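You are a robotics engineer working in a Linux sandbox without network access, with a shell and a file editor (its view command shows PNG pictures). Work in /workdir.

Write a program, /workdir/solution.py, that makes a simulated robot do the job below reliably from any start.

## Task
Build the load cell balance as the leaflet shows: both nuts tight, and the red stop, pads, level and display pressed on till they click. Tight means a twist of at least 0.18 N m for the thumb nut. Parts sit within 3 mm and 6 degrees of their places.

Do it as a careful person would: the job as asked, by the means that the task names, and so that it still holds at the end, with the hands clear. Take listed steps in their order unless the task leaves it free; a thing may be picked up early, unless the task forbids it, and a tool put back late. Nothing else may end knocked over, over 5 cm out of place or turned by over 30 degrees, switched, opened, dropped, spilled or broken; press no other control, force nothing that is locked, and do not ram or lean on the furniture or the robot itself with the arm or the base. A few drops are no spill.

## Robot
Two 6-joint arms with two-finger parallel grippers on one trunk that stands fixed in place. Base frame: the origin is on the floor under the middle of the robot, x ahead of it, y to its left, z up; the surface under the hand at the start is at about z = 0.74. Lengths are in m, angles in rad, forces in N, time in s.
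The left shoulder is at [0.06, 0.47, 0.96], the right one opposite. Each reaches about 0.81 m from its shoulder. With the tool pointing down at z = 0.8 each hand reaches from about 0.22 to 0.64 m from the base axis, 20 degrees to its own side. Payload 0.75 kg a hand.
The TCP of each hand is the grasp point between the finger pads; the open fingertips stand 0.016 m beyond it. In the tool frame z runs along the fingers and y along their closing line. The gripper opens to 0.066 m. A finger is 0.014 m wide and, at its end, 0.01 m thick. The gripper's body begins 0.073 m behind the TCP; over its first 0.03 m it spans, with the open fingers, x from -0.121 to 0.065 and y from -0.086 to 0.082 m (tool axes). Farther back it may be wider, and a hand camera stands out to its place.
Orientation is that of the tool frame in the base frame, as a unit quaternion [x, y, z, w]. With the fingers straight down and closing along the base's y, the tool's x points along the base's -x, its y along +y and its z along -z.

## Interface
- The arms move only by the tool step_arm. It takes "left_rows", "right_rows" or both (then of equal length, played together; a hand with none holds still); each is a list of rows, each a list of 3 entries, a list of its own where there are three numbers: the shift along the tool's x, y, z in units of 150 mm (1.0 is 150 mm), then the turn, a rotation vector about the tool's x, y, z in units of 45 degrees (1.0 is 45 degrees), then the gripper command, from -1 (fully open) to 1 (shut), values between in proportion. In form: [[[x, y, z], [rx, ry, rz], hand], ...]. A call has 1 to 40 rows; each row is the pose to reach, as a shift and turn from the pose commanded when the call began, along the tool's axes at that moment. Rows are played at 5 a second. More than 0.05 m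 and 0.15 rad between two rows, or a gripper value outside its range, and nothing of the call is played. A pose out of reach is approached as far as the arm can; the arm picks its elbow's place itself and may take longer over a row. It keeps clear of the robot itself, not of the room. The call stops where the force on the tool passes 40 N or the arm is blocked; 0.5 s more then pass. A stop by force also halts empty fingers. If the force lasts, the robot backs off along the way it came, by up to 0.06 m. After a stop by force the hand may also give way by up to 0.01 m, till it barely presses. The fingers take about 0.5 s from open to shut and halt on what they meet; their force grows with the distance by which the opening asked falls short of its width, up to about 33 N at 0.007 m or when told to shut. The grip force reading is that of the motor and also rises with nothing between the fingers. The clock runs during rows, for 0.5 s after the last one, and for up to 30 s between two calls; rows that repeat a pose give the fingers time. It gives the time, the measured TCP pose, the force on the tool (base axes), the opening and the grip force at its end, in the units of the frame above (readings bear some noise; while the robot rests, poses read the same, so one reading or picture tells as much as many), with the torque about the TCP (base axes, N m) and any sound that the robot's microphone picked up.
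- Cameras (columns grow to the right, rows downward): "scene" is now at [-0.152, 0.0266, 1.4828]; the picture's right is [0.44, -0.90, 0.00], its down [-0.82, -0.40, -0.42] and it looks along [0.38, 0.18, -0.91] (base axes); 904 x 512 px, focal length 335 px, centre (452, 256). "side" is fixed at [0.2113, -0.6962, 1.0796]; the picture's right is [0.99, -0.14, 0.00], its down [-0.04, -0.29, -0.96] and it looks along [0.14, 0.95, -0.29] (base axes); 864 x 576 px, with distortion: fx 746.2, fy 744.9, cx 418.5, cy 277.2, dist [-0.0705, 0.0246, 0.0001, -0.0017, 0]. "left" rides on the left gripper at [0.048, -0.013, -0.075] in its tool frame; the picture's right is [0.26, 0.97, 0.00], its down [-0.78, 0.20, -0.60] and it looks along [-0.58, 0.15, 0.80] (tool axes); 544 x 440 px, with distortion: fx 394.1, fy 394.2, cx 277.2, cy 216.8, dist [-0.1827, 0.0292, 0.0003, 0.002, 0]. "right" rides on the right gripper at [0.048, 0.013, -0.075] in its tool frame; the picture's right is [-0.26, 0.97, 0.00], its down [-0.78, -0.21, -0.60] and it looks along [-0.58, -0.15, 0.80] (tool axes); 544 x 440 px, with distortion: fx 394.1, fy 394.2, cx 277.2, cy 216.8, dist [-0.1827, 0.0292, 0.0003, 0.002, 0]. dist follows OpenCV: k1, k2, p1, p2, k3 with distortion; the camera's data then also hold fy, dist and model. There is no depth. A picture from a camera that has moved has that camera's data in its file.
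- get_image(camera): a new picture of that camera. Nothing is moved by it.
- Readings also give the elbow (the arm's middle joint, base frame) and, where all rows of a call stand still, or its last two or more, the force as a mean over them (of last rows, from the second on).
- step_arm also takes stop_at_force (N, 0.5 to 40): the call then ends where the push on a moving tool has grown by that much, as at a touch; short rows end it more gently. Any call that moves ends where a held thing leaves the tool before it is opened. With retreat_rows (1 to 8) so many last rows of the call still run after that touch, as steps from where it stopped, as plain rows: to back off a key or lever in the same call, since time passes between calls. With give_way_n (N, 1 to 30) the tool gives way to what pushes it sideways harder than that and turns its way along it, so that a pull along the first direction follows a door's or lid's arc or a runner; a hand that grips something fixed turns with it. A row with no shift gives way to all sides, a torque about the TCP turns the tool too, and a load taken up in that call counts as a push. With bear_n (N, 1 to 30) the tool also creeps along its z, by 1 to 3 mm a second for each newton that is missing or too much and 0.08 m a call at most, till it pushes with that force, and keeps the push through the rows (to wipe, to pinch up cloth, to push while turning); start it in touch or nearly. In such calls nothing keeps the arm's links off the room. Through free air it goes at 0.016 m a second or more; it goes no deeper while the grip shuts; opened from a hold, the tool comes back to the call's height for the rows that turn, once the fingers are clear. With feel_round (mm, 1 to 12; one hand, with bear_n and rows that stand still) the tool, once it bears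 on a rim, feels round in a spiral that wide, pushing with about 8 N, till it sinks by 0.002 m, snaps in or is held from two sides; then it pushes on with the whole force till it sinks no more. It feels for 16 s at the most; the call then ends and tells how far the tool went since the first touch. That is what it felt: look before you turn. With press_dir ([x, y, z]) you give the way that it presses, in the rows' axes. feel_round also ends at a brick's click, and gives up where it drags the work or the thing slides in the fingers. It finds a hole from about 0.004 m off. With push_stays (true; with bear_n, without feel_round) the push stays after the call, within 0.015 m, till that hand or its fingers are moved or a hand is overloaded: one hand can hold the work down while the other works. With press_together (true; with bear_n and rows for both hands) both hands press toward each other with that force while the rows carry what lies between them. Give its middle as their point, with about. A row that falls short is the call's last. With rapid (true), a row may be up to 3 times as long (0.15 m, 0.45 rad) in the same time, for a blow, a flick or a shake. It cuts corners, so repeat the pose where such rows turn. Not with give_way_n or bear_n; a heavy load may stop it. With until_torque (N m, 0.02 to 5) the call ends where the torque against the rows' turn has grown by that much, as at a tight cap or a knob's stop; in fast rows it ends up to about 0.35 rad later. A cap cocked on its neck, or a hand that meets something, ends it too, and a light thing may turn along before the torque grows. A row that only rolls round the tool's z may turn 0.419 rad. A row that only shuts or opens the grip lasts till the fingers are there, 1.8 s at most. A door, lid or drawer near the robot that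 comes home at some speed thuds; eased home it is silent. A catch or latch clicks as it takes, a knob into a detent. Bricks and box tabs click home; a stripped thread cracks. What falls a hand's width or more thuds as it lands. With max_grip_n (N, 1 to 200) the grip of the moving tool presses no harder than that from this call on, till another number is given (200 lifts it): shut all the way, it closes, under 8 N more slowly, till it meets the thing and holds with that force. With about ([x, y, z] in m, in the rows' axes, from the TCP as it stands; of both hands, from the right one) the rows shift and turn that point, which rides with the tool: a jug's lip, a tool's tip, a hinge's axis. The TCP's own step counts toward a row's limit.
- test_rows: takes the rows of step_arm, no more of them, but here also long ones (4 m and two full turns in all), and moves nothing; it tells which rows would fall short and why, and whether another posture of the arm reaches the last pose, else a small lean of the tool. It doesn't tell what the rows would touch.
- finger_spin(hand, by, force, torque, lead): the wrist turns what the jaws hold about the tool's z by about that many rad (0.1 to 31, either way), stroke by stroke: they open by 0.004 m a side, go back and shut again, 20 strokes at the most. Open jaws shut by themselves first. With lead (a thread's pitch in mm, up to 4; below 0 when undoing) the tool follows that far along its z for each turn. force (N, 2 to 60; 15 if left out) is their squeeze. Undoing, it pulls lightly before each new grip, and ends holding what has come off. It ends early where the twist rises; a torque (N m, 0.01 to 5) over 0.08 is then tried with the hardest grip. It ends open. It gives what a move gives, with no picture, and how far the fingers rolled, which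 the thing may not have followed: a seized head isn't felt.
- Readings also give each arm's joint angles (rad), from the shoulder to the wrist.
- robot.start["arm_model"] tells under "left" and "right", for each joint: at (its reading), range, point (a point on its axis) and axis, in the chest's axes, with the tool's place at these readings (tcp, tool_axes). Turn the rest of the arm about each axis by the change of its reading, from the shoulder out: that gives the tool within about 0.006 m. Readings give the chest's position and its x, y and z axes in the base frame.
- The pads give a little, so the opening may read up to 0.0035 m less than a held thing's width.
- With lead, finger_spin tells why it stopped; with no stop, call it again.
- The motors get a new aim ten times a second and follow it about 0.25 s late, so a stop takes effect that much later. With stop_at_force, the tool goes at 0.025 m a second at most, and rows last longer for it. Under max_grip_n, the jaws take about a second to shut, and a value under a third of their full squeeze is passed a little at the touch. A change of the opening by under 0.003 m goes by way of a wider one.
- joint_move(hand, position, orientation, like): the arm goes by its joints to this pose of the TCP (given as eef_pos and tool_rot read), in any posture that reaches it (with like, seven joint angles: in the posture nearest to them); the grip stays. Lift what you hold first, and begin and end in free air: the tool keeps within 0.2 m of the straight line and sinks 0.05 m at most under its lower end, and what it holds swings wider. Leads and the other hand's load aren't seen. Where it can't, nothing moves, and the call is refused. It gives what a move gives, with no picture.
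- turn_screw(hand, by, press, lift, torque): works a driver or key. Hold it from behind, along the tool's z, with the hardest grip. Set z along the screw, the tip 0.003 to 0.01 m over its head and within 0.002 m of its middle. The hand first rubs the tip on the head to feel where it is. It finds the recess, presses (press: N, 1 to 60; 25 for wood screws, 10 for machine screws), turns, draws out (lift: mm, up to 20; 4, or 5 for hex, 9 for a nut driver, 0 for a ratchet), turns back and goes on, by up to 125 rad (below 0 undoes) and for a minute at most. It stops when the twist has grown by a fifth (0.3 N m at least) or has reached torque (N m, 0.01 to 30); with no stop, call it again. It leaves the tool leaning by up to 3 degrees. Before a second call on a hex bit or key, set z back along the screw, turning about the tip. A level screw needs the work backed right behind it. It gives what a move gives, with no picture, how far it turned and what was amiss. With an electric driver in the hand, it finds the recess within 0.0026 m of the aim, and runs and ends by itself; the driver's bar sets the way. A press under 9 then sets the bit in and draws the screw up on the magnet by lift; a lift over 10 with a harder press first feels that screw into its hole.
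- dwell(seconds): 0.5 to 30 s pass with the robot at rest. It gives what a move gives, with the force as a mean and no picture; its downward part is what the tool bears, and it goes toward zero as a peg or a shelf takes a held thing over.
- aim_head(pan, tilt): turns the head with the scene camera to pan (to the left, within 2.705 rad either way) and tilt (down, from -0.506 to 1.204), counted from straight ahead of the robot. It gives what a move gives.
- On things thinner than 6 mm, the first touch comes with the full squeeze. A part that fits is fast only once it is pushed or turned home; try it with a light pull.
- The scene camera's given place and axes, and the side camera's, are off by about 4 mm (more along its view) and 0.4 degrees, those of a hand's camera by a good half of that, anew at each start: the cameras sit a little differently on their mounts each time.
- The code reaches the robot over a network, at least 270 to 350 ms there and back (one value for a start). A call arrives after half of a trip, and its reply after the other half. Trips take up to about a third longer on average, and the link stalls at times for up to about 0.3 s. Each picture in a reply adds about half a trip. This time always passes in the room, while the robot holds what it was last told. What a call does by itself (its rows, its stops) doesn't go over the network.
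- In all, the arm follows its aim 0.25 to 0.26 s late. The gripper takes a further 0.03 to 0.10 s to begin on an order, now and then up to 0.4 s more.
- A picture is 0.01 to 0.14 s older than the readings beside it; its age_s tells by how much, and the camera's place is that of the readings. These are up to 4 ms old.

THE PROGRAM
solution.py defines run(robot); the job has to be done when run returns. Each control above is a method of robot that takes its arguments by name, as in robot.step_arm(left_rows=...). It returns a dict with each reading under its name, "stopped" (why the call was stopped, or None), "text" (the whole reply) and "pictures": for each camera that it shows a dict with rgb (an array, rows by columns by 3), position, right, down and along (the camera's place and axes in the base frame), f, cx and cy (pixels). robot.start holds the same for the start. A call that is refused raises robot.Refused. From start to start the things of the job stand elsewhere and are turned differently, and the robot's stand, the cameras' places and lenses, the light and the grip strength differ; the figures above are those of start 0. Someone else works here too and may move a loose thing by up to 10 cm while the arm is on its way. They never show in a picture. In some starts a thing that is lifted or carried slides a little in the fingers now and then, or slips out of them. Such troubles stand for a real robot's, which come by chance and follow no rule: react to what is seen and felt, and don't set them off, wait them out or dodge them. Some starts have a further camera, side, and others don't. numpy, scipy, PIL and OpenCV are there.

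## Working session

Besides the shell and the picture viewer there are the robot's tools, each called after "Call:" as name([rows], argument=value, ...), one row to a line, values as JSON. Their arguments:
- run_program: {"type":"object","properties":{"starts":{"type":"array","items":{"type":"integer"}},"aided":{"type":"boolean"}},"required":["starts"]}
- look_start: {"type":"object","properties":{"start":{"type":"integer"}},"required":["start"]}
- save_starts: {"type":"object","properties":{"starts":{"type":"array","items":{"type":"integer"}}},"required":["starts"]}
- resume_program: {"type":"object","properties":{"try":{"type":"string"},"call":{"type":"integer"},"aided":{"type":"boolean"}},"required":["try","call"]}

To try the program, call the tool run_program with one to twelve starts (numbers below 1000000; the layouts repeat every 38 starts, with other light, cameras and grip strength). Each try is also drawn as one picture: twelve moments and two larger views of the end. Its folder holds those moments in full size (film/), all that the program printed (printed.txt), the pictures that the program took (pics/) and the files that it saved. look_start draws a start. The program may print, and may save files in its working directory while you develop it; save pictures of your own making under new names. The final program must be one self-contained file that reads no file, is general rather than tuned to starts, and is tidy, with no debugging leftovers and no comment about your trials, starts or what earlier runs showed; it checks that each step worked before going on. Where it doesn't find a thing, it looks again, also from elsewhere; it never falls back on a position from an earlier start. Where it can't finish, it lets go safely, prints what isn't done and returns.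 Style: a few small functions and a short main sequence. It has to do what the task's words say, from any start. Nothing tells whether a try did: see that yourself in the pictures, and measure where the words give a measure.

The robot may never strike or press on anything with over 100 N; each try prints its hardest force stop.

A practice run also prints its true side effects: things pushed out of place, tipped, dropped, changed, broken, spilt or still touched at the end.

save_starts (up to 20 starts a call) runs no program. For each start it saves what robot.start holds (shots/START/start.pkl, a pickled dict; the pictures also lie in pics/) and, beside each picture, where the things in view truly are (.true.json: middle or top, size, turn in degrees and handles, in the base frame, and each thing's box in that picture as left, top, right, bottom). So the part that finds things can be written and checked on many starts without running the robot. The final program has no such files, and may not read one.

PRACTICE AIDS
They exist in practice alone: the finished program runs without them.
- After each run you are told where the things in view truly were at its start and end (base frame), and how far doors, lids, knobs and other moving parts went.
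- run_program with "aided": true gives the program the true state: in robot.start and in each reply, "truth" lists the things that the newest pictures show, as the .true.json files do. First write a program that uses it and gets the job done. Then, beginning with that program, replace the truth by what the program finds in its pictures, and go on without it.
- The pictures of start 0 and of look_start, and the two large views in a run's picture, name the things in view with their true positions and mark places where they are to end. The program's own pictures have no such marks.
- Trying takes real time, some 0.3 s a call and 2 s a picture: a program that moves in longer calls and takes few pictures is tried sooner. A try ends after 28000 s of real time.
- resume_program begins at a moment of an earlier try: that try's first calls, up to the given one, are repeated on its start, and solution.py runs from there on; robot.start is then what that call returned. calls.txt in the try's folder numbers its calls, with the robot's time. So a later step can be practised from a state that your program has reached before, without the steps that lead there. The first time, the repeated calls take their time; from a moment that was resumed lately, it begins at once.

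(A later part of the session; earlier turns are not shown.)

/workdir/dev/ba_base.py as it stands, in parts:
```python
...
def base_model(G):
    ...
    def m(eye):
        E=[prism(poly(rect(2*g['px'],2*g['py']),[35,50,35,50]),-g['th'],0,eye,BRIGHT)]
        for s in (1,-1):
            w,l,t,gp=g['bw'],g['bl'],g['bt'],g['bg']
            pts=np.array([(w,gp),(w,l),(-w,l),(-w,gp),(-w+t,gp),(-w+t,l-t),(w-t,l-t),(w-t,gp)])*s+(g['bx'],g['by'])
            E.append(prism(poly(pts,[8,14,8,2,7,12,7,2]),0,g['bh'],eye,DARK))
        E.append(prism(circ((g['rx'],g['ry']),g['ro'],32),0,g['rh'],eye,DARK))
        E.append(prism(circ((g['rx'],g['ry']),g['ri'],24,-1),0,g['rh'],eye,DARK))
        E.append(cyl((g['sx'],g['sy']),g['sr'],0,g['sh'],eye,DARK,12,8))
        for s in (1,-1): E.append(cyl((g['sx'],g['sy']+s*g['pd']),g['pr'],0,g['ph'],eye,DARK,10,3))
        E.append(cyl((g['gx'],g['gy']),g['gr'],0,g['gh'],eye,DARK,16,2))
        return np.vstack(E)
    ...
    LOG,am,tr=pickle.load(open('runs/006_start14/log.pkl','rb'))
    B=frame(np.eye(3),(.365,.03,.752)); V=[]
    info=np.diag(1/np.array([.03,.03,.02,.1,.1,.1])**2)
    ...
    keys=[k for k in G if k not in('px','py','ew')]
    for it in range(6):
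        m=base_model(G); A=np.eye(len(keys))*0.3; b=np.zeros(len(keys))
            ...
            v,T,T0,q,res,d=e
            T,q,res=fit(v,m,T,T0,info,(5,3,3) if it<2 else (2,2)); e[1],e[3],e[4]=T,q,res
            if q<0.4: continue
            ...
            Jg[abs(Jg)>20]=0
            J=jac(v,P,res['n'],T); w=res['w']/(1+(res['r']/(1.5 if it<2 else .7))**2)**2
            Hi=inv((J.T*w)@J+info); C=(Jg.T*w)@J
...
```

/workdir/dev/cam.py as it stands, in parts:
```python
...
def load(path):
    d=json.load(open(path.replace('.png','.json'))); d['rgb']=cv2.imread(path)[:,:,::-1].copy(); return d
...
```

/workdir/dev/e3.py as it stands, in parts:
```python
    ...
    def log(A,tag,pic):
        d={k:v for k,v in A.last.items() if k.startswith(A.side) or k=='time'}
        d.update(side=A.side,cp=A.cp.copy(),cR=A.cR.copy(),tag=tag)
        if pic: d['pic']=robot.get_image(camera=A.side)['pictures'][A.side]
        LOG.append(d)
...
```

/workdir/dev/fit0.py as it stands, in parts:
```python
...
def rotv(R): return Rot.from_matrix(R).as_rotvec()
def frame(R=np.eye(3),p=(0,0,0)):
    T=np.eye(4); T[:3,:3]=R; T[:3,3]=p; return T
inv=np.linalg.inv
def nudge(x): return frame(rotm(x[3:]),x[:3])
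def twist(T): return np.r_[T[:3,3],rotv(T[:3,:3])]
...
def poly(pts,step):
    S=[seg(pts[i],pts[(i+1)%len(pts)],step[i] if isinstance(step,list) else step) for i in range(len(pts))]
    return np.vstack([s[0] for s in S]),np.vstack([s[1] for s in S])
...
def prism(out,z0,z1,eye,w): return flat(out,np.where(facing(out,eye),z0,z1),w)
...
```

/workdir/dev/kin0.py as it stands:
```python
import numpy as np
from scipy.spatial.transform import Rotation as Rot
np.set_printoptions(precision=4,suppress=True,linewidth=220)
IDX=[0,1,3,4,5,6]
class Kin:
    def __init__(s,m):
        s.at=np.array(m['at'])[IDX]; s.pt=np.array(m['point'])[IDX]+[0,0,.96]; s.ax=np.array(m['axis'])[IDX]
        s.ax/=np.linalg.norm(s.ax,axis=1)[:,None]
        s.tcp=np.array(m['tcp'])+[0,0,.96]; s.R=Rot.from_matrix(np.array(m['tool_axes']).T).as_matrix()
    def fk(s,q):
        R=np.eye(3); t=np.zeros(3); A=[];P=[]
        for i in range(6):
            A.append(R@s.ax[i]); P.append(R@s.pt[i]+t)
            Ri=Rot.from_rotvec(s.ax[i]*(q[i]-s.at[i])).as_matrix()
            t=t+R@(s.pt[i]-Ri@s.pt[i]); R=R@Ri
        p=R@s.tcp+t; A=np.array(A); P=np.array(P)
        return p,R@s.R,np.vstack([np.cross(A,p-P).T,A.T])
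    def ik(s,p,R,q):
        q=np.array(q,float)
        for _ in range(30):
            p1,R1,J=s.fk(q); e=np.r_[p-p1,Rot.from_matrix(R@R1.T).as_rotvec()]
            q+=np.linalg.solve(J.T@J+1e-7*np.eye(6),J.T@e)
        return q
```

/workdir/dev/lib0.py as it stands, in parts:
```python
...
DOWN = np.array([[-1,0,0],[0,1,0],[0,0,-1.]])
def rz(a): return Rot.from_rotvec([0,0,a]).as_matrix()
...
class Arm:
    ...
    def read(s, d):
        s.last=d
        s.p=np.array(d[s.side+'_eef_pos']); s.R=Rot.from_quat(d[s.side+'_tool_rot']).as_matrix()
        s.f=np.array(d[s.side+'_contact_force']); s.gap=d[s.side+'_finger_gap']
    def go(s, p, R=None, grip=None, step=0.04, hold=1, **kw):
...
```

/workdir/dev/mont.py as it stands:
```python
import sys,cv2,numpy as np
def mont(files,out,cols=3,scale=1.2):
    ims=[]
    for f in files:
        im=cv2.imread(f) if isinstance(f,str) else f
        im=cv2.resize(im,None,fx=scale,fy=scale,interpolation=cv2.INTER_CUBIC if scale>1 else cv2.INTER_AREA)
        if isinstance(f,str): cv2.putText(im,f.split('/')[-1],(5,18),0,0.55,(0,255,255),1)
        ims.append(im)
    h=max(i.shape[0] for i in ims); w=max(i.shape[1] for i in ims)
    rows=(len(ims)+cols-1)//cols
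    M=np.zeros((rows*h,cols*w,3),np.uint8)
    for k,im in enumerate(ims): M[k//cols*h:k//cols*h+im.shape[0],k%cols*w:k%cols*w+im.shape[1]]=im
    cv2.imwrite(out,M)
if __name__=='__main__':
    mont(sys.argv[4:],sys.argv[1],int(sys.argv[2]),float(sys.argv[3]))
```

View /tmp/a.png

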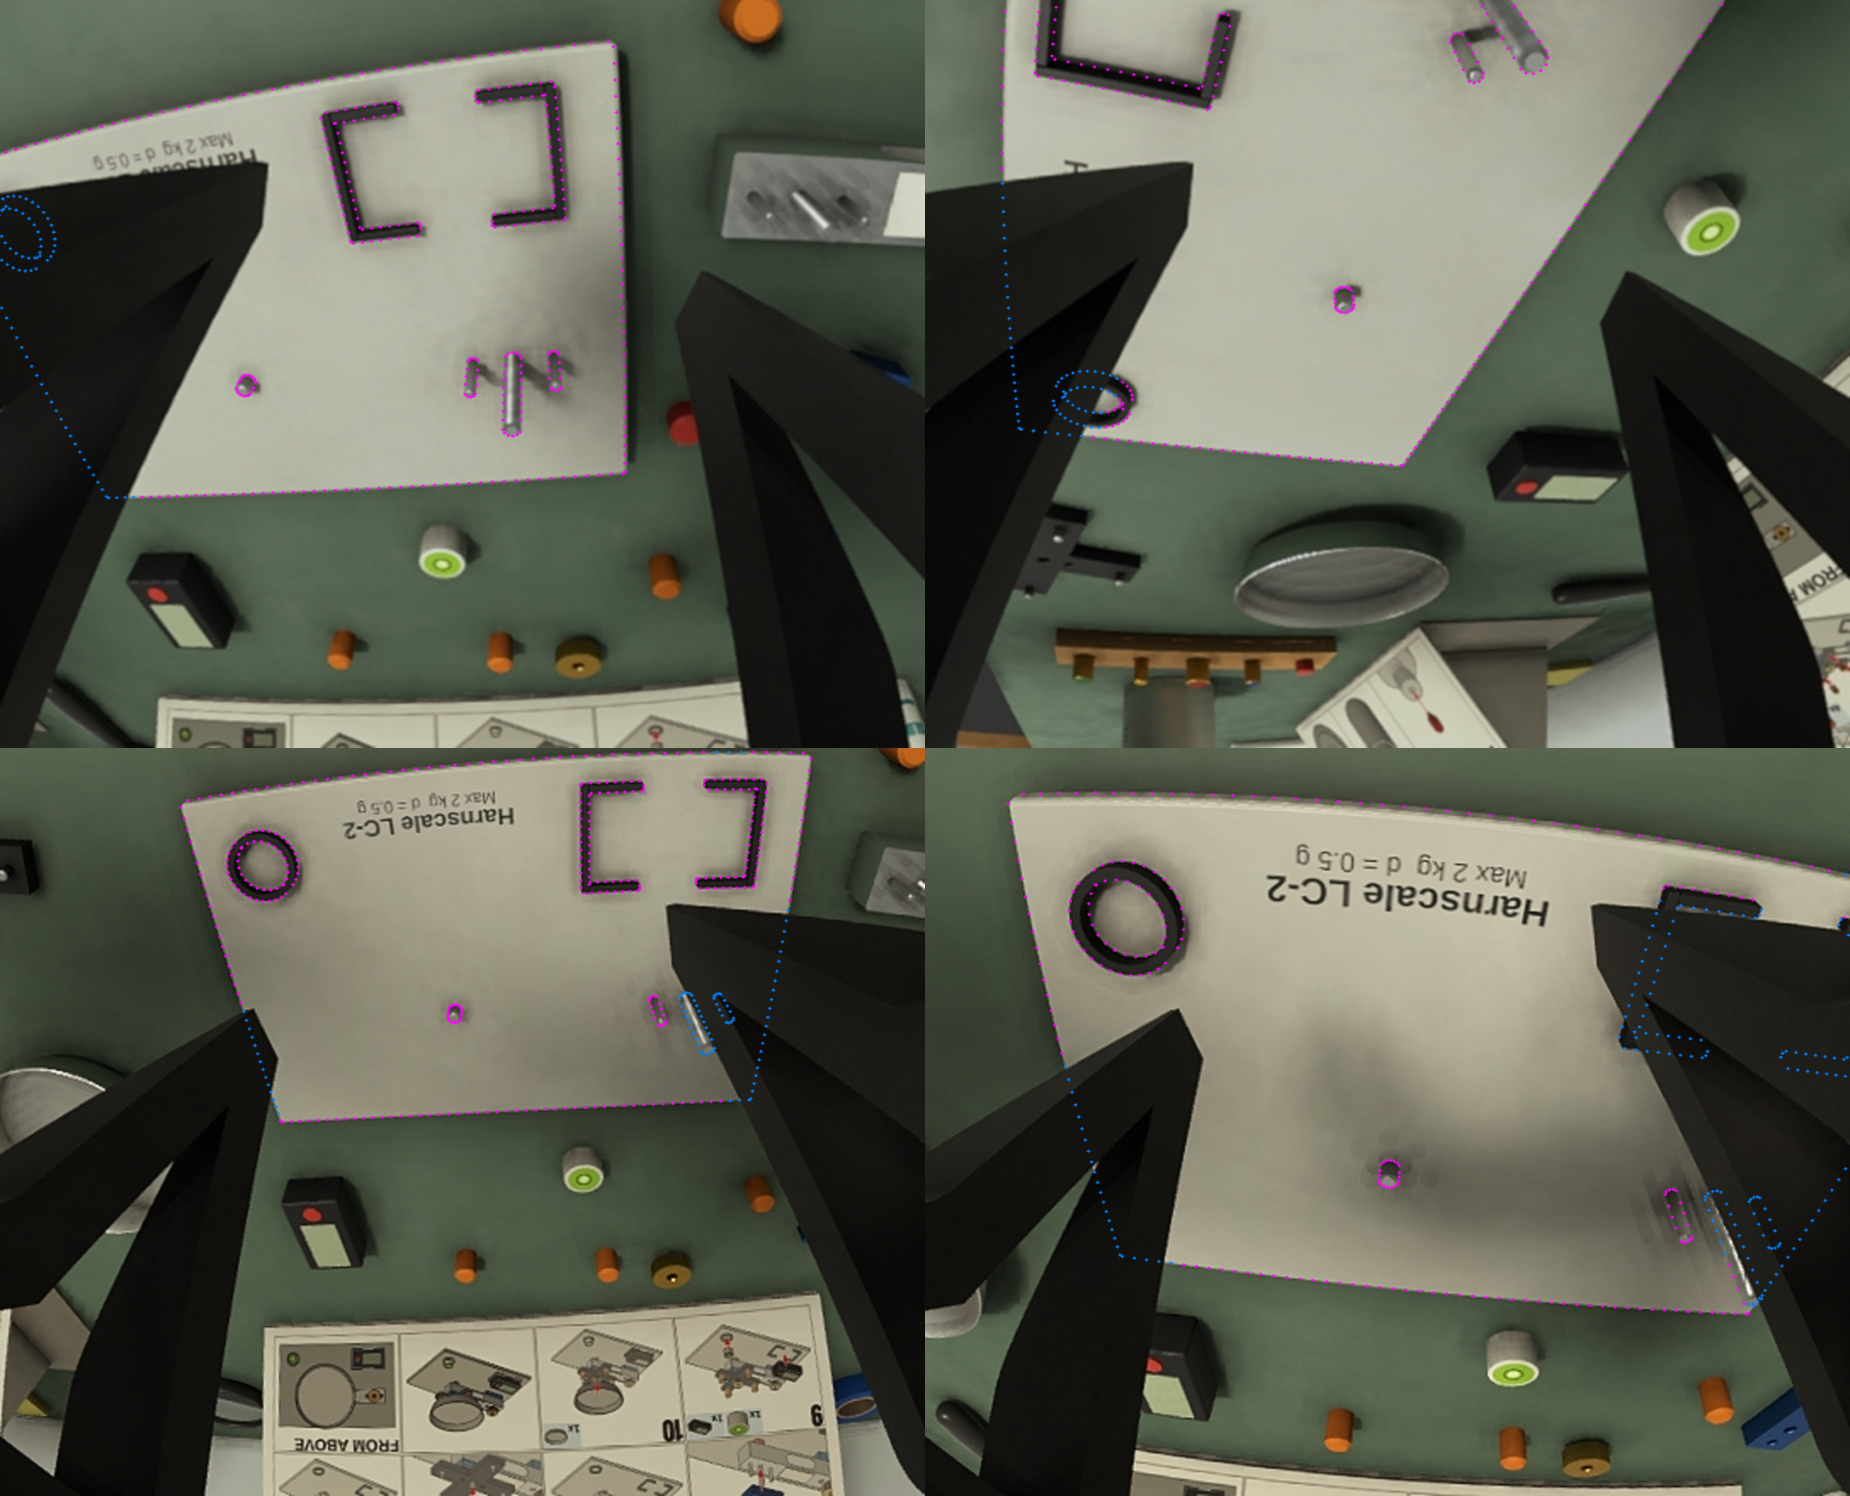

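```bash
cd /workdir; python3 - <<'E'
import re
s=open('dev/ba_base.py').read()
s=s.replace("""            E.append(prism(poly(pts,[8,14,8,2,7,12,7,2]),0,g['bh'],eye,DARK))""","""            o=poly(pts,[8,14,8,2,7,12,7,2]); hh=np.where(abs(o[0][:,1]-g['by'])>l-t-1e-5,g['bh2'],g['bh'])
            E.append(prism(o,0,hh,eye,DARK))""")
s=re.sub(r"^G=dict.*","G=dict(th=6.,px=85.,py=125.,bx=-54.,by=70.8,bw=21.7,bl=35.8,bt=3.,bh=4.,bh2=8.,bg=12.,rx=-55.,ry=-95.4,ro=14.5,ri=11.5,rh=5.,sx=22.5,sy=83.8,sr=3.,sh=41.,pd=15.,pr=2.,ph=19.,gx=22.5,gy=-23.,gr=3.,gh=6.,ew=0.)",s,flags=re.M)
s=s.replace("(.365,.03,.752)","(.365,.03,.755)").replace("range(6)","range(4)").replace("(5,3,3) if it<2","(4,3,2) if it<1").replace("1.5 if it<2","1.5 if it<1")
open('dev/ba_base.py','w').write(s)
E
python3 dev/ba_base.py | tail -3
cat > dev/an1.py <<'E'
import sys,pickle; sys.path.insert(0,'/workdir/dev')
from fit0 import *
from kin0 import *
LOG,am,tr=pickle.load(open('runs/006_start14/log.pkl','rb'))
G,V=pickle.load(open('dev/ba14.pkl','rb'))
K={s:Kin(am[s]) for s in am}
B=frame(np.eye(3),(.365,.03,.755))
L=[d for d in LOG if 'pic' in d]
for s in K:
    M=[inv(frame(Rot.from_quat(d[s+'_tool_rot']).as_matrix(),d[s+'_eef_pos']))@v[3] for d,v in zip(L,V) if d['side']==s]
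    mount=frame(Rot.from_matrix([m[:3,:3] for m in M]).mean().as_matrix(),np.mean([m[:3,3] for m in M],0)); print(mount,np.std([m[:3,3] for m in M],0))
    for d,(T,qq,H,Tc) in zip(L,V):
        if d['side']!=s: continue
        t0=Tc@inv(mount); t1=B@inv(T)@inv(mount)
        q0=K[s].ik(t0[:3,3],t0[:3,:3],np.array(d[s+'_joint angles'])[IDX]); q1=K[s].ik(t1[:3,3],t1[:3,:3],q0); qc=K[s].ik(d['cp'],d['cR'],q0)
        sd=np.sqrt(np.diag(inv(H+1e-3*np.eye(6))))
        print(d['tag'][0],np.round(q0*1000).astype(int),'e',np.round((qc-q0)*1000).astype(int),'dq',np.round((q1-q0)*1000).astype(int),'dp',np.round((t1-t0)[:3,3]*1000,1),'dr',np.round(rotv(t1[:3,:3]@t0[:3,:3].T)*1000),round(sd[3:].max()*1000,1))
E
python3 dev/an1.py
```

```text
{'th': 6.29, 'px': 85.0, 'py': 125.0, 'bx': -54.0, 'by': 70.88, 'bw': 21.76, 'bl': 35.85, 'bt': 2.97, 'bh': 4.36, 'bh2': 4.38, 'bg': 12.22, 'rx': -55.07, 'ry': -95.49, 'ro': 14.55, 'ri': 11.52, 'rh': 4.96, 'sx': 22.53, 'sy': 83.85, 'sr': 3.0, 'sh': 40.95, 'pd': 15.1, 'pr': 1.93, 'ph': 19.27, 'gx': 22.58, 'gy': -23.02, 'gr': 3.04, 'gh': 5.92, 'ew': 0.0} 0.8430053264366537
[0.63 0.85 0.87 0.84 0.8  0.72 0.85 0.84 0.79 0.77 0.8  0.88 0.81 0.87 0.84 0.79 0.81 0.89 0.83 0.8  0.8  0.81 0.84 0.83 0.81 0.84 0.85 0.79 0.84 0.89 0.85 0.88 0.92 0.91 0.81 0.8  0.75 0.83 0.86 0.78 0.7  0.88 0.81
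 0.84 1.   0.93 0.87 0.83 0.82 0.89 0.84 0.93 0.93 0.91 0.89 1.   0.93 0.91]
[[ 0.2544 -0.7765 -0.5764  0.0473]
 [ 0.9671  0.2043  0.1515 -0.0126]
 [ 0.0001 -0.596   0.803  -0.0743]
 [ 0.      0.      0.      1.    ]] [0.0003 0.0003 0.0002]
v [ 982  337 1711   -8 1082  523] e [ 3  6 15  8 -9 -3] dq [-34 -10   1  88   8  -7] dp [-1.5  0.1  4.1] dr [-45.  64.  67.] 3.0
v [1091  898  602  -14 1482 1568] e [-2  2  0  8 -6  3] dq [-30 -30  53  78 -29  -4] dp [1.  3.5 1.6] dr [-42.  65.  22.] 3.2
v [1061  695 1239  -10 1235   55] e [  0 -32   3  10   2  -6] dq [-30 -14  21  85 -15  -5] dp [-1.2  1.3  1.6] dr [-46.  65.  57.] 2.7
v [1029  781  907  -60 1362 -352] e [ -3  12 -18   8   8  -4] dq [-32 -10  12  89  -4  -7] dp [0.  1.7 1.9] dr [-48.  73.  35.] 4.7
v [1047  849  876  -11 1412 1929] e [ -1  -4  20  12 -11   2] dq [-34 -16  26  83 -12  -6] dp [1.  3.3 1.9] dr [-44.  69.  41.] 2.9
v [ 935  496 1410  -29 1222  497] e [ -2 -30   9   9  -7 -10] dq [-34 -18  24  86 -18 -10] dp [-1.2  2.1  1.7] dr [-58.  57.  53.] 2.8
v [ 947  726  995  -12 1420  724] e [-1  0  4 12 -2  0] dq [-35 -13  18  86 -11  -9] dp [0.7 2.1 2.3] dr [-56.  64.  39.] 4.2
v [ 957  415 1736 -178  713 -480] e [ -1 -26   4   8  -1  -9] dq [-30 -12  14  80  -6   0] dp [0.9 5.5 0.7] dr [-43.  52.  74.] 1.6
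v [ 860  478 1296   -7 1368 -565] e [-1  7 -1  6 -6 -3] dq [-33 -13  12  88  -4  -7] dp [-2.1  0.5  3.1] dr [-60.  61.  44.] 2.7
v [ 931  499 1281   -4 1361 -253] e [  4  11 -12   5   1   9] dq [-31 -12  12  86  -5  -5] dp [-2.3  0.2  2.9] dr [-55.  64.  44.] 3.5
v [ 844  497 1522   -8 1119 -503] e [ -4   7  -2   8   0 -12] dq [-32 -12  14  85  -7  -5] dp [-1.4  0.9  2.4] dr [-56.  53.  64.] 2.0
v [ 995  573 1218  117 1023 1427] e [-3  5 -2 16 -9 -7] dq [-35 -11  11  85  -3  -7] dp [4.5 3.6 4.5] dr [-48.  65.  47.] 5.3
v [ 986  494 1397   -9 1278 -683] e [  2 -33  14   9  -9 -12] dq [-29 -15  20  85  -9  -3] dp [-3.7  0.7  2.2] dr [-50.  64.  53.] 2.3
v [ 956  636 1163   84 1111 1526] e [  1   2   5   9 -13   0] dq [-38  -9  10  88  -2 -11] dp [4.3 3.7 3.9] dr [-51.  66.  48.] 3.6
v [1131  962  630   -8 1548 2115] e [ 1 -1 11  9 -9  6] dq [-31 -23  44  78 -21  -4] dp [0.7 3.6 0.5] dr [-34.  70.  30.] 2.4
v [1055  642 1149  -11 1330 1154] e [ -4 -34   9  14  -5 -11] dq [-33 -16  22  83 -12  -7] dp [-0.1  2.5  2.3] dr [-46.  66.  45.] 2.6
v [1000  803  870  -10 1472  764] e [-4  5 -2 10 -6 -9] dq [-33 -13  18  84 -10  -7] dp [0.7 1.9 2.3] dr [-50.  67.  35.] 4.2
v [1088  704 1168  -16 1221 -574] e [  4 -34   2   9   0  -3] dq [-28 -16  25  84 -15  -1] dp [-1.9  1.7  1.9] dr [-44.  67.  52.] 4.6
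v [ 900  579 1274   -9 1314 1811] e [ -3 -32  11  10  -5   0] dq [-40 -11  13  88  -3 -13] dp [1.  3.3 2.3] dr [-55.  64.  51.] 4.0
v [1067  504 1552   84  928 1092] e [  3 -27   5  14  -2  -6] dq [-32 -14  17  81 -10  -4] dp [2.3 2.6 3.2] dr [-41.  58.  67.] 2.0
v [ 997  462 1507   -8 1209  518] e [ -2 -28  -5   8  -2  -5] dq [-31 -15  18  82 -11  -4] dp [-2.1  1.1  2.1] dr [-48.  58.  59.] 2.9
v [ 993  394 1763  -63  851 1921] e [  1 -27   7  11  -2  -2] dq [-39 -20  29  86 -20 -14] dp [0.9 6.4 1.2] dr [-48.  51.  72.] 4.9
s [ 900  759 1097   -5 1285  454] e [  0  14 -16   5   5  -5] dq [-35 -12  18  87 -12 -10] dp [1.1 2.  2.1] dr [-59.  60.  50.] 3.5
s [ 900  761 1069   -5 1320  454] e [ 0 -3 -5  5 -1 -5] dq [-35 -13  18  87 -12 -10] dp [1.  2.  2.2] dr [-59.  60.  48.] 3.3
s [ 900  783 1080   -5 1267  453] e [ 0  4 14  5 -7 -4] dq [-35 -12  17  87 -11  -9] dp [1.4 2.3 2.4] dr [-58.  60.  51.] 3.4
s [ 900  815  992   -5 1332  453] e [ 0  9 -8  5  3 -4] dq [-35 -11  15  87  -9  -9] dp [1.4 1.9 2.3] dr [-58.  62.  46.] 3.4
s [ 900  760 1160   -5 1252  453] e [  0 -35   8   6  -4  -4] dq [-35 -12  17  87 -12 -10] dp [1.  1.9 2. ] dr [-58.  59.  56.] 3.6
s [ 879  769 1079   -5 1292  432] e [-1  4  1  5 -3 -5] dq [-35 -12  18  87 -14 -11] dp [1.2 2.  2. ] dr [-61.  58.  49.] 3.4
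s [ 920  772 1076   -5 1293  471] e [ 2  1  4  6 -4  0] dq [-34 -12  16  87 -11 -10] dp [1.1 1.8 2.3] dr [-57.  62.  49.] 3.3
[[-0.2577 -0.7756 -0.5762  0.0472]
 [ 0.9662 -0.2069 -0.1536  0.0129]
 [-0.0001 -0.5963  0.8028 -0.0756]
 [ 0.      0.      0.      1.    ]] [0.0003 0.0004 0.0002]
v [1025  722 1035    2 1383  156] e [ 4  7 -4 -2 -1 -3] dq [ 21  12 -32 -60  29 -16] dp [1.2 0.9 3.1] dr [-39. -45.  46.] 3.4
v [1011  560 1351  -68  875 1442] e [  3 -38  15  -1 -13   2] dq [ 20   6 -23 -62  32 -16] dp [-0.5  1.4  3.8] dr [-47. -47.  52.] 6.0
v [1158  729  831   -5 1581 1020] e [ 2 -1 11  6 -8 -5] dq [ 22  29 -64 -64  48 -17] dp [1.4 2.  3.6] dr [-38. -53.  35.] 2.9
v [1155  549 1450  -13  872 1071] e [ -1 -35   4   4  -2  -1] dq [ 22   6 -22 -67  30  -8] dp [-0.9  1.4  2.6] dr [-39. -53.  56.] 1.8
v [1039  779  790   -1 1565 1648] e [-3 10  0  2 -2  5] dq [ 18  34 -74 -60  56 -21] dp [3.  0.9 3.8] dr [-45. -44.  36.] 5.4
v [1043  532 1324  -99 1038 -504] e [ -3 -36  15   6 -10  -4] dq [ 20   1 -10 -55  18 -19] dp [-0.9  0.5  3.3] dr [-38. -45.  51.] 3.1
v [1134  835  808   -5 1500 1993] e [ -2  -5  19   6 -16   0] dq [ 18  36 -77 -61  60 -20] dp [2.9 1.2 3.1] dr [-44. -47.  39.] 2.8
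v [1171  791 1031  -39 1220 1834] e [  2 -47  26   2 -19  -6] dq [ 19  19 -44 -62  44 -17] dp [1.6 1.1 3. ] dr [-42. -50.  48.] 2.1
v [1116  773 1137    0 1257  831] e [ -1 -35   8   1   2  -5] dq [ 21  14 -34 -64  34 -12] dp [1.6 1.2 2.5] dr [-39. -48.  53.] 2.1
v [1122  406 1631 -139  911 -586] e [ -2 -30   9   2  -5  -3] dq [ 24  -1  -7 -61  19 -11] dp [-1.4  0.7  3.6] dr [-35. -48.  59.] 2.5
v [1046  510 1525   -5 1100   31] e [ 0 11 -3  5  0  2] dq [ 23   3 -17 -62  23  -9] dp [0.7 0.7 3.2] dr [-36. -44.  59.] 1.7
v [1174  773 1102 -174  926  316] e [  5   6   0   1 -11   7] dq [ 24  10 -25 -64  31 -10] dp [-2.8  2.7  3. ] dr [-40. -56.  46.] 2.8
v [1059  922  649   -4 1569 1222] e [ -2  -9  29   4 -18   3] dq [  20   51 -108  -63   74  -18] dp [2.  1.9 3.2] dr [-46. -46.  34.] 2.8
v [ 912  559 1398   12 1032 -993] e [  0 -35  12   1  -8  -1] dq [ 19  -2  -6 -55  16 -17] dp [-1.  -0.7  2.4] dr [-39. -38.  56.] 2.3
v [1057  525 1241   -2 1406 1859] e [  1 -31   3   2  -2   3] dq [ 19  15 -36 -61  37 -19] dp [3.4 0.  3.5] dr [-43. -44.  47.] 7.2
v [ 957  607 1343  -13 1161  869] e [-2  8  9  3 -8 -8] dq [  7  38 -90 -37  90 -32] dp [6.4 2.5 6. ] dr [-53.  -7.  49.] 29100.2
v [ 967  784  954    1 1401 1151] e [ 2  6  5  0 -7  1] dq [ 18  22 -50 -61  42 -19] dp [2.8 0.9 3.2] dr [-46. -42.  45.] 6.3
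v [1068  792  879    3 1373 1479] e [ 3  6  0  2 -6  0] dq [ 20  35 -75 -63  60 -17] dp [2.4 1.9 2.7] dr [-49. -47.  40.] 2.7
v [1053  844  890   -2 1386 1445] e [ -5  10   3   3   9 -10] dq [ 19  27 -61 -63  51 -17] dp [2.5 1.2 3. ] dr [-46. -46.  44.] 2.9
v [1134  835  964  -87 1205 1568] e [  0 -42  11   3  -4  -4] dq [ 21  22 -49 -65  45 -16] dp [1.2 1.9 2.9] dr [-46. -52.  45.] 1.7
v [1073  653 1044   -4 1477 -367] e [  1 -39   7   3   0  -1] dq [ 21  11 -28 -58  28 -17] dp [0.9 0.6 3.3] dr [-36. -46.  44.] 3.4
v [ 975  649 1217    7 1168   28] e [ -1 -12  11  -2  -2   4] dq [ 20   6 -21 -59  23 -16] dp [0.7 0.6 2.8] dr [-40. -44.  52.] 2.9
s [ 903  774 1066   -2 1301  444] e [ -3  -1  15   2 -12   5] dq [ 19   8 -25 -59  24 -20] dp [2.  0.5 3.2] dr [-41. -41.  53.] 12.6
s [ 901  775 1058    1 1320  445] e [ -1 -16   7   0  -1   4] dq [ 18  10 -27 -58  25 -20] dp [2.1 0.4 2.9] dr [-40. -39.  52.] 12.4
s [ 900  779 1087    2 1266  446] e [ 0  8  8 -1 -6  3] dq [ 20  11 -29 -61  27 -16] dp [1.9 0.8 2.8] dr [-43. -40.  52.] 11.2
s [ 900  815  989    2 1333  446] e [ 0  9 -4 -2  2  3] dq [ 20  11 -29 -60  26 -17] dp [1.8 0.7 2.8] dr [-43. -41.  49.] 13.5
s [ 899  766 1152    3 1257  446] e [  1 -40  16  -2  -8   3] dq [ 12  40 -93 -42  90 -26] dp [4.2 2.3 5.3] dr [-54.  -7.  49.] 29453.9
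s [ 918  767 1078    3 1291  468] e [ 4  5  2 -2 -2  4] dq [ 22  10 -27 -64  26 -14] dp [1.4 0.9 2.9] dr [-44. -44.  51.] 10.2
s [ 880  771 1076    3 1292  431] e [-2  2  3 -2 -2 -4] dq [ 18   8 -23 -58  21 -20] dp [2.1 0.2 2.7] dr [-40. -40.  53.] 14.8
```

```bash
cd /workdir; cat > dev/an2.py <<'E'
import sys,pickle; sys.path.insert(0,'/workdir/dev')
from fit0 import *
from kin0 import *
from scipy.optimize import least_squares
LOG,am,tr=pickle.load(open('runs/006_start14/log.pkl','rb'))
G,V=pickle.load(open('dev/ba14.pkl','rb'))
K={s:Kin(am[s]) for s in am}
B=frame(np.eye(3),(.365,.03,.755))
L=[d for d in LOG if 'pic' in d]
for s in K:
    M=[inv(frame(Rot.from_quat(d[s+'_tool_rot']).as_matrix(),d[s+'_eef_pos']))@v[3] for d,v in zip(L,V) if d['side']==s]
    mount=frame(Rot.from_matrix([m[:3,:3] for m in M]).mean().as_matrix(),np.mean([m[:3,3] for m in M],0))
    D=[]
    for d,(T,qq,H,Tc) in zip(L,V):
        if d['side']!=s or qq>0.99: continue
        t0=Tc@inv(mount); q0=K[s].ik(t0[:3,3],t0[:3,:3],np.array(d[s+'_joint angles'])[IDX]); qc=K[s].ik(d['cp'],d['cR'],q0)
        C=inv(H*4+1e-3*np.eye(6))+np.diag([.0002**2]*3+[.001**2]*3)
        D.append((q0,T,np.linalg.cholesky(inv(C)).T,qc-q0))
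    for name,use in [('off',[0,1]),('off+base',[0,1,2]),('+scale',[0,1,2,3]),('+sag',[0,1,2,3,4]),('+backl',[0,1,2,3,5])]:
        def pred(x,q,e):
            J=K[s].fk(q)[2]
            dq=x[:6]+x[19:25]*np.sign(e)*(5 in use)
            if 4 in use: dq=dq+np.r_[0,x[16]*np.sin(q[1]+.197),x[17]*np.sin(q[1]+q[2]),0,x[18]*np.sin(q[1]+q[2]+q[4]),0]
            p,R,_=K[s].fk(q+dq)
            return frame(R,p)@nudge(x[6:12])@mount, B@nudge(np.r_[x[12:15],0,0,0]*(2 in use)), 1+x[15]*(3 in use)
        def f(x,raw=False):
            r=[]
            for q,T,W,e in D:
                Tc,Bb,sc=pred(x,q,e); T1=T.copy(); T1[:3,3]*=sc
                if raw: a=Bb@inv(T1)@inv(mount); b=Tc@inv(mount); r.append(np.r_[(a-b)[:3,3],rotv(a[:3,:3]@b[:3,:3].T)]*1000)
                else: r+=list(W@twist(inv(T1)@inv(Tc)@Bb))
            return np.array(r) if raw else np.r_[r,x/np.r_[[.1]*6,[.002]*3,[.003]*3,[.005]*3,.01,[.03]*3,[.005]*6]]
        sol=least_squares(f,np.zeros(25),loss='soft_l1'); x=sol.x*1000
        print(s,name,round(sol.cost,1),'off',x[:6].round(1),'mount',x[6:12].round(1),'base',x[12:15].round(1),'scale',x[15].round(1),x[16:19].round(1),x[19:].round(1),'\n   rms',np.sqrt(np.median(f(sol.x,True)**2,0)/0.455).round(2))
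E
python3 dev/an2.py
```

```text
left off 170.8 off [-32.9 -12.8  14.4  85.   -3.1  -6.5] mount [-1.1 -0.   0.6  2.7 -3.3  0. ] base [0. 0. 0.] scale 0.0 [0. 0. 0.] [0. 0. 0. 0. 0. 0.] 
   rms [0.67 0.31 0.67 1.57 2.82 1.03]
left off+base 98.1 off [-28.2  -1.    2.6  85.   -6.2  -2. ] mount [-1.6 -0.7  1.2  1.2 -1.4  0. ] base [ 0.2 -4.7 -3.2] scale 0.0 [0. 0. 0.] [0. 0. 0. 0. 0. 0.] 
   rms [0.66 0.29 0.3  2.12 2.02 0.91]
left +scale 80.2 off [-29.    0.   -0.4  85.3  -3.5  -2.6] mount [-1.9 -0.7  0.7  1.4 -1.9  0. ] base [ 0.5 -4.5 -1.2] scale -5.8 [0. 0. 0.] [0. 0. 0. 0. 0. 0.] 
   rms [0.33 0.24 0.19 2.03 3.13 1.  ]
left +sag 77.8 off [-29.   -6.6   4.5  84.9  -2.4  -2.3] mount [-1.9 -0.6  2.1  1.6 -1.5  0. ] base [ 0.2 -4.1 -1.4] scale -5.5 [ 3.9 -2.7  4.2] [0. 0. 0. 0. 0. 0.] 
   rms [0.35 0.2  0.2  2.05 2.55 1.08]
left +backl 78.1 off [-29.1   0.4  -0.4  85.1  -3.8  -2.4] mount [-1.8 -0.7  0.6  1.4 -1.9  0. ] base [ 0.6 -4.5 -1.3] scale -5.5 [ 0. -0.  0.] [-0.  -0.1  0.   0.2 -0.1  0.6] 
   rms [0.35 0.21 0.15 2.09 3.11 0.91]
right off 103.6 off [ 16.8  15.9 -16.4 -57.6  13.5 -18.5] mount [-0.5  1.8 -6.5  3.5 -4.  -0. ] base [0. 0. 0.] scale 0.0 [0. 0. 0.] [0. 0. 0. 0. 0. 0.] 
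   rms [0.69 0.63 0.37 2.52 1.33 1.38]
right off+base 83.7 off [ 18.1   7.1  -1.1 -57.6   8.  -16.8] mount [-0.3  1.4 -4.6  3.2 -4.6 -0. ] base [-1.6 -1.9 -1.6] scale 0.0 [0. 0. 0.] [0. 0. 0. 0. 0. 0.] 
   rms [0.57 0.48 0.29 2.62 1.6  1.49]
right +scale 49.0 off [ 18.1   6.1  -4.4 -57.1  12.7 -17.3] mount [-0.9  1.3 -5.2  3.3 -4.9 -0. ] base [-2.1 -2.2  2.2] scale -8.8 [0. 0. 0.] [0. 0. 0. 0. 0. 0.] 
   rms [0.32 0.3  0.18 2.62 1.28 1.37]
right +sag 47.1 off [ 18.7  10.3 -10.4 -57.   10.4 -16.5] mount [-0.9  1.4 -3.7  3.6 -4.9 -0. ] base [-2.1 -1.7 -0.2] scale -9.1 [-2.8  6.   4.7] [0. 0. 0. 0. 0. 0.] 
   rms [0.31 0.29 0.18 2.87 1.24 1.41]
right +backl 43.8 off [ 17.6   5.9  -4.1 -57.2  12.9 -17.7] mount [-0.9  1.3 -5.3  3.3 -5.  -0. ] base [-1.8 -2.4  2.2] scale -8.3 [-0. -0.  0.] [ 0.2 -0.1 -0.1  0.3  0.3  0.1] 
   rms [0.36 0.3  0.14 2.7  1.62 1.17]
```

```bash
cd /workdir && cat > dev/e4.py <<'E'
LOG=[]
def run(robot):
    L=Arm(robot,'left'); R=Arm(robot,'right')
    def log(A,tag,cam):
        d={k:v for k,v in A.last.items() if k.startswith(A.side) or k=='time'}
        d.update(side=A.side,cp=A.cp.copy(),cR=A.cR.copy(),tag=tag)
        d['pic']=robot.get_image(camera=cam)['pictures'][cam]
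        LOG.append(d)
    for yaw,g in ((0,-1),(np.pi/2,-1),(np.pi/2,0.5),(np.pi,-1)):
        R.go([0.29,-0.22,0.86],rz(yaw-0.14)@DOWN,grip=g); log(R,'body','side')
    R.go([0.3,-0.1,0.9],DOWN,grip=-1)
    R.go([0.3,0.06,0.83],rz(0.9)@DOWN,grip=-1)
    for g in (-1,-0.6,-0.2,0.2,0.6,1):
        R.go(R.cp,grip=g,hold=3); log(R,'fing','right'); print(g,R.gap,R.last['right_finger_force'])
    R.go([0.3,-0.3,0.95],DOWN,grip=-1)
    L.go([0.31,0.14,0.9],DOWN)
    L.go([0.31,0.11,0.81],DOWN)
    for g in (-1,-0.6,-0.2,0.2,0.6,1):
        L.go(L.cp,grip=g,hold=3); log(L,'fing','left'); print(g,L.gap,L.last['left_finger_force'])
    # touch the plate, then push its edge
    L.go([0.33,0.11,0.80],DOWN)
    r=L.go([0.33,0.11,0.74],DOWN,stop_at_force=6); print(r['text'])
    r=robot.step_arm(left_rows=[[[0,0,0],[0,0,0],1]]*3); print(r['text'][:300])
    r=robot.joint_move(hand='left',position=[0.33,0.11,0.85],orientation=[0,1,0,0]); print(r['text'][:400]); L.read(r); L.cp=np.array([0.33,0.11,0.85]); L.cR=DOWN
    L.go([0.33,0.29,0.85]); L.go([0.33,0.29,0.762],step=0.02); log(L,'push','left')
    for y in (0.275,0.27,0.265,0.26,0.255,0.25,0.245):
        r=L.go([0.33,y,0.762]); print(y,L.p,L.f,r['stopped'])
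    L.go([0.33,0.29,0.762]); log(L,'push','left');  L.go([0.33,0.29,0.85])
    print([t for t in robot.get_image(camera='scene')['truth'] if 'base' in t['name']])
    pickle.dump((LOG,robot.start['arm_model'],robot.start['truth']),open('log.pkl','wb'))
E
cat dev/lib0.py dev/e4.py > solution.py
```

```text
(no output)
```

Call:
run_program(starts=[0], aided=true)

```text
start 0: the program ran to its end; ended at 80 s after 55 calls; force stops 1, the hardest at 50 N; side effects: none; picture: runs/007_start0/film.png
truly, at the start (base frame, m): blue spacer middle [0.371, 0.468, 0.746], turned -43.0 degrees; bar load cell middle [0.371, 0.355, 0.765], turned 5.0 degrees; blue spacer middle [0.506, 0.344, 0.746], turned -120.0 degrees; pan carrier middle [0.309, -0.108, 0.748], turned 179.0 degrees; round pan middle [0.525, -0.159, 0.753], turned -180.0 degrees; overload stop middle [0.266, 0.397, 0.746], turned -37.0 degrees; thumb nut middle [0.4, 0.29, 0.747], turned -66.0 degrees; thumb nut middle [0.503, 0.285, 0.747], turned 69.0 degrees; bubble level middle [0.547, 0.193, 0.748], turned -132.0 degrees; display module middle [0.497, 0.113, 0.751], turned 96.0 degrees; pan pad middle [0.253, 0.162, 0.749], turned -105.0 degrees; pan pad middle [0.33, 0.404, 0.749], turned 79.0 degrees; pan pad middle [0.481, -0.068, 0.749], turned -135.0 degrees; pan pad middle [0.52, -0.034, 0.749], turned 103.0 degrees; balance base middle [0.365, 0.13, 0.768], turned -90.0 degrees; yellow tipped slug middle [0.35, -0.31, 0.76], turned 0.0 degrees
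truly, at the end (base frame, m): blue spacer middle [0.371, 0.468, 0.746], turned -43.0 degrees; bar load cell middle [0.371, 0.355, 0.765], turned 5.0 degrees; blue spacer middle [0.506, 0.344, 0.746], turned -120.0 degrees; pan carrier middle [0.309, -0.108, 0.748], turned 179.0 degrees; round pan middle [0.525, -0.159, 0.753], turned -180.0 degrees; overload stop middle [0.266, 0.397, 0.746], turned -37.0 degrees; thumb nut middle [0.4, 0.29, 0.747], turned -66.0 degrees; thumb nut middle [0.503, 0.285, 0.747], turned 69.0 degrees; bubble level middle [0.547, 0.193, 0.748], turned -132.0 degrees; display module middle [0.497, 0.113, 0.751], turned 96.0 degrees; pan pad middle [0.253, 0.162, 0.749], turned -105.0 degrees; pan pad middle [0.33, 0.404, 0.749], turned 79.0 degrees; pan pad middle [0.481, -0.068, 0.749], turned -135.0 degrees; pan pad middle [0.52, -0.034, 0.749], turned 103.0 degrees; green tipped slug middle [0.305, -0.31, 0.76], turned 0.0 degrees; yellow tipped slug middle [0.35, -0.31, 0.76], turned 0.0 degrees
-1 0.0658 0.1
-0.6 0.0532 0.0
-0.2 0.0401 0.0
0.2 0.0261 0.1
0.6 0.0132 0.1
1 0.0001 26.1
-1 0.066 0.1
-0.6 0.0533 0.1
-0.2 0.0399 0.0
0.2 0.0258 0.1
0.6 0.0131 0.0
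1 0.0 26.3
time: 59.2
left_eef_pos: [0.3296, 0.1116, 0.7703]
left_tool_rot: [0.0, 1.0, 0.002, 0.001]
left_contact_force: [-3.3, 2.7, 0.3]
left_torque: [-0.19, -0.21, -0.04]
left_finger_gap: 0.0
left_finger_force: 25.8
left_joint angles: [0.927, 0.625, 0.0, 1.669, -0.003, 0.852, 0.929]
left_elbow: [0.195, 0.2889, 1.1673]
right_eef_pos: [0.2963, -0.2985, 0.9476]
right_tool_rot: [-0.003, 1.0, 0.004, -0.001]
right_contact_force: [1.7, 0.5, 1.4]
right_torque: [-0.12, 0.23, -0.02]
right_finger_gap: 0.0657
right_finger_force: 0.0
right_joint angles: [0.621, -0.145, 0.0, 2.121, 0.009, 1.162, 0.613]
right_elbow: [0.0733, -0.4601, 1.2639]
left joints allow a turn about the tool's z of: [3.84, -2.094]
chest position: [-0.0001, -0.0001, 0.9599]
chest axes: [[1.0, 0.0, 0.0], [0.0, 1.0, 0.0], [0.0, 0.0, 1.0]]
head pan, tilt: [0.452, 1.136]
stopped in row 2 (left hand): the force on the tool changed by as much as was asked; the commanded pose now lies on the row's line, as far along as the tool got
time: 60.6
left_eef_pos: [0.3297, 0.1116, 0.7704]
left_tool_rot: [0.0, 1.0, 0.002, 0.001]
left_contact_force: [-2.3, 2.4, -0.5]
left_mean force: [-2.92, 2.78, -0.3]
left_torque: [-0.19, -0.18, 0.0]
left_finger_gap: 0.0
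left_finger_force: 26.2
left_joint angles: [0.927, 0.625, 0.0, 1.667, -0.003, 0.8
time: 61.9
left_eef_pos: [0.326, 0.1173, 0.8281]
left_tool_rot: [0.0, 1.0, 0.02, -0.013]
left_contact_force: [-0.7, 0.9, -5.7]
left_torque: [-0.21, -0.14, -0.03]
left_finger_gap: 0.0
left_finger_force: 25.1
left_joint angles: [0.927, 0.517, 0.0, 1.634, -0.003, 1.04, 0.929]
left_elbow: [0.1821, 0.3086, 1.1896]
right_eef_pos: [0.2963, -0.2985, 0.9474]
right_tool_rot: [-0.003, 1.0, 0.004, -0.001]
rig
0.275 [0.327  0.2788 0.7604] [-5.7  5.3  3.1] None
0.27 [0.3272 0.2733 0.761 ] [-6.9  6.   2.4] None
0.265 [0.3274 0.2728 0.761 ] [-7.2 11.6  7.4] None
0.26 [0.3278 0.2728 0.761 ] [-8.9 17.3 11.8] None
0.255 [0.3278 0.2726 0.7612] [-10.5  25.3  16.9] None
0.25 [0.3281 0.2712 0.7601] [-0.5 14.1 11.3] stopped in row 2 (left hand): the force on the tool passed its limit at 50 N (the readings are from after the stop); the commanded pose is now the measured one
0.245 [0.3266 0.2713 0.7609] [-6.6  7.9  0. ] None
[]
```

```bash
cd /workdir; R=$(ls -d runs/*start0 | tail -1); echo $R; cat $R/printed.txt; python3 dev/mont.py /tmp/a.png 2 1.1 $(ls $R/pics/*side.png | tail -4);  python3 dev/mont.py /tmp/b.png 5 0.7 $(ls $R/pics/*right.png $R/pics/*left.png| grep -v 000_)
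```

```text
runs/007_start0
-1 0.0658 0.1
-0.6 0.0532 0.0
-0.2 0.0401 0.0
0.2 0.0261 0.1
0.6 0.0132 0.1
1 0.0001 26.1
-1 0.066 0.1
-0.6 0.0533 0.1
-0.2 0.0399 0.0
0.2 0.0258 0.1
0.6 0.0131 0.0
1 0.0 26.3
time: 59.2
left_eef_pos: [0.3296, 0.1116, 0.7703]
left_tool_rot: [0.0, 1.0, 0.002, 0.001]
left_contact_force: [-3.3, 2.7, 0.3]
left_torque: [-0.19, -0.21, -0.04]
left_finger_gap: 0.0
left_finger_force: 25.8
left_joint angles: [0.927, 0.625, 0.0, 1.669, -0.003, 0.852, 0.929]
left_elbow: [0.195, 0.2889, 1.1673]
right_eef_pos: [0.2963, -0.2985, 0.9476]
right_tool_rot: [-0.003, 1.0, 0.004, -0.001]
right_contact_force: [1.7, 0.5, 1.4]
right_torque: [-0.12, 0.23, -0.02]
right_finger_gap: 0.0657
right_finger_force: 0.0
right_joint angles: [0.621, -0.145, 0.0, 2.121, 0.009, 1.162, 0.613]
right_elbow: [0.0733, -0.4601, 1.2639]
left joints allow a turn about the tool's z of: [3.84, -2.094]
chest position: [-0.0001, -0.0001, 0.9599]
chest axes: [[1.0, 0.0, 0.0], [0.0, 1.0, 0.0], [0.0, 0.0, 1.0]]
head pan, tilt: [0.452, 1.136]
stopped in row 2 (left hand): the force on the tool changed by as much as was asked; the commanded pose now lies on the row's line, as far along as the tool got
time: 60.6
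left_eef_pos: [0.3297, 0.1116, 0.7704]
left_tool_rot: [0.0, 1.0, 0.002, 0.001]
left_contact_force: [-2.3, 2.4, -0.5]
left_mean force: [-2.92, 2.78, -0.3]
left_torque: [-0.19, -0.18, 0.0]
left_finger_gap: 0.0
left_finger_force: 26.2
left_joint angles: [0.927, 0.625, 0.0, 1.667, -0.003, 0.8
time: 61.9
left_eef_pos: [0.326, 0.1173, 0.8281]
left_tool_rot: [0.0, 1.0, 0.02, -0.013]
left_contact_force: [-0.7, 0.9, -5.7]
left_torque: [-0.21, -0.14, -0.03]
left_finger_gap: 0.0
left_finger_force: 25.1
left_joint angles: [0.927, 0.517, 0.0, 1.634, -0.003, 1.04, 0.929]
left_elbow: [0.1821, 0.3086, 1.1896]
right_eef_pos: [0.2963, -0.2985, 0.9474]
right_tool_rot: [-0.003, 1.0, 0.004, -0.001]
rig
0.275 [0.327  0.2788 0.7604] [-5.7  5.3  3.1] None
0.27 [0.3272 0.2733 0.761 ] [-6.9  6.   2.4] None
0.265 [0.3274 0.2728 0.761 ] [-7.2 11.6  7.4] None
0.26 [0.3278 0.2728 0.761 ] [-8.9 17.3 11.8] None
0.255 [0.3278 0.2726 0.7612] [-10.5  25.3  16.9] None
0.25 [0.3281 0.2712 0.7601] [-0.5 14.1 11.3] stopped in row 2 (left hand): the force on the tool passed its limit at 50 N (the readings are from after the stop); the commanded pose is now the measured one
0.245 [0.3266 0.2713 0.7609] [-6.6  7.9  0. ] None
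[]
```

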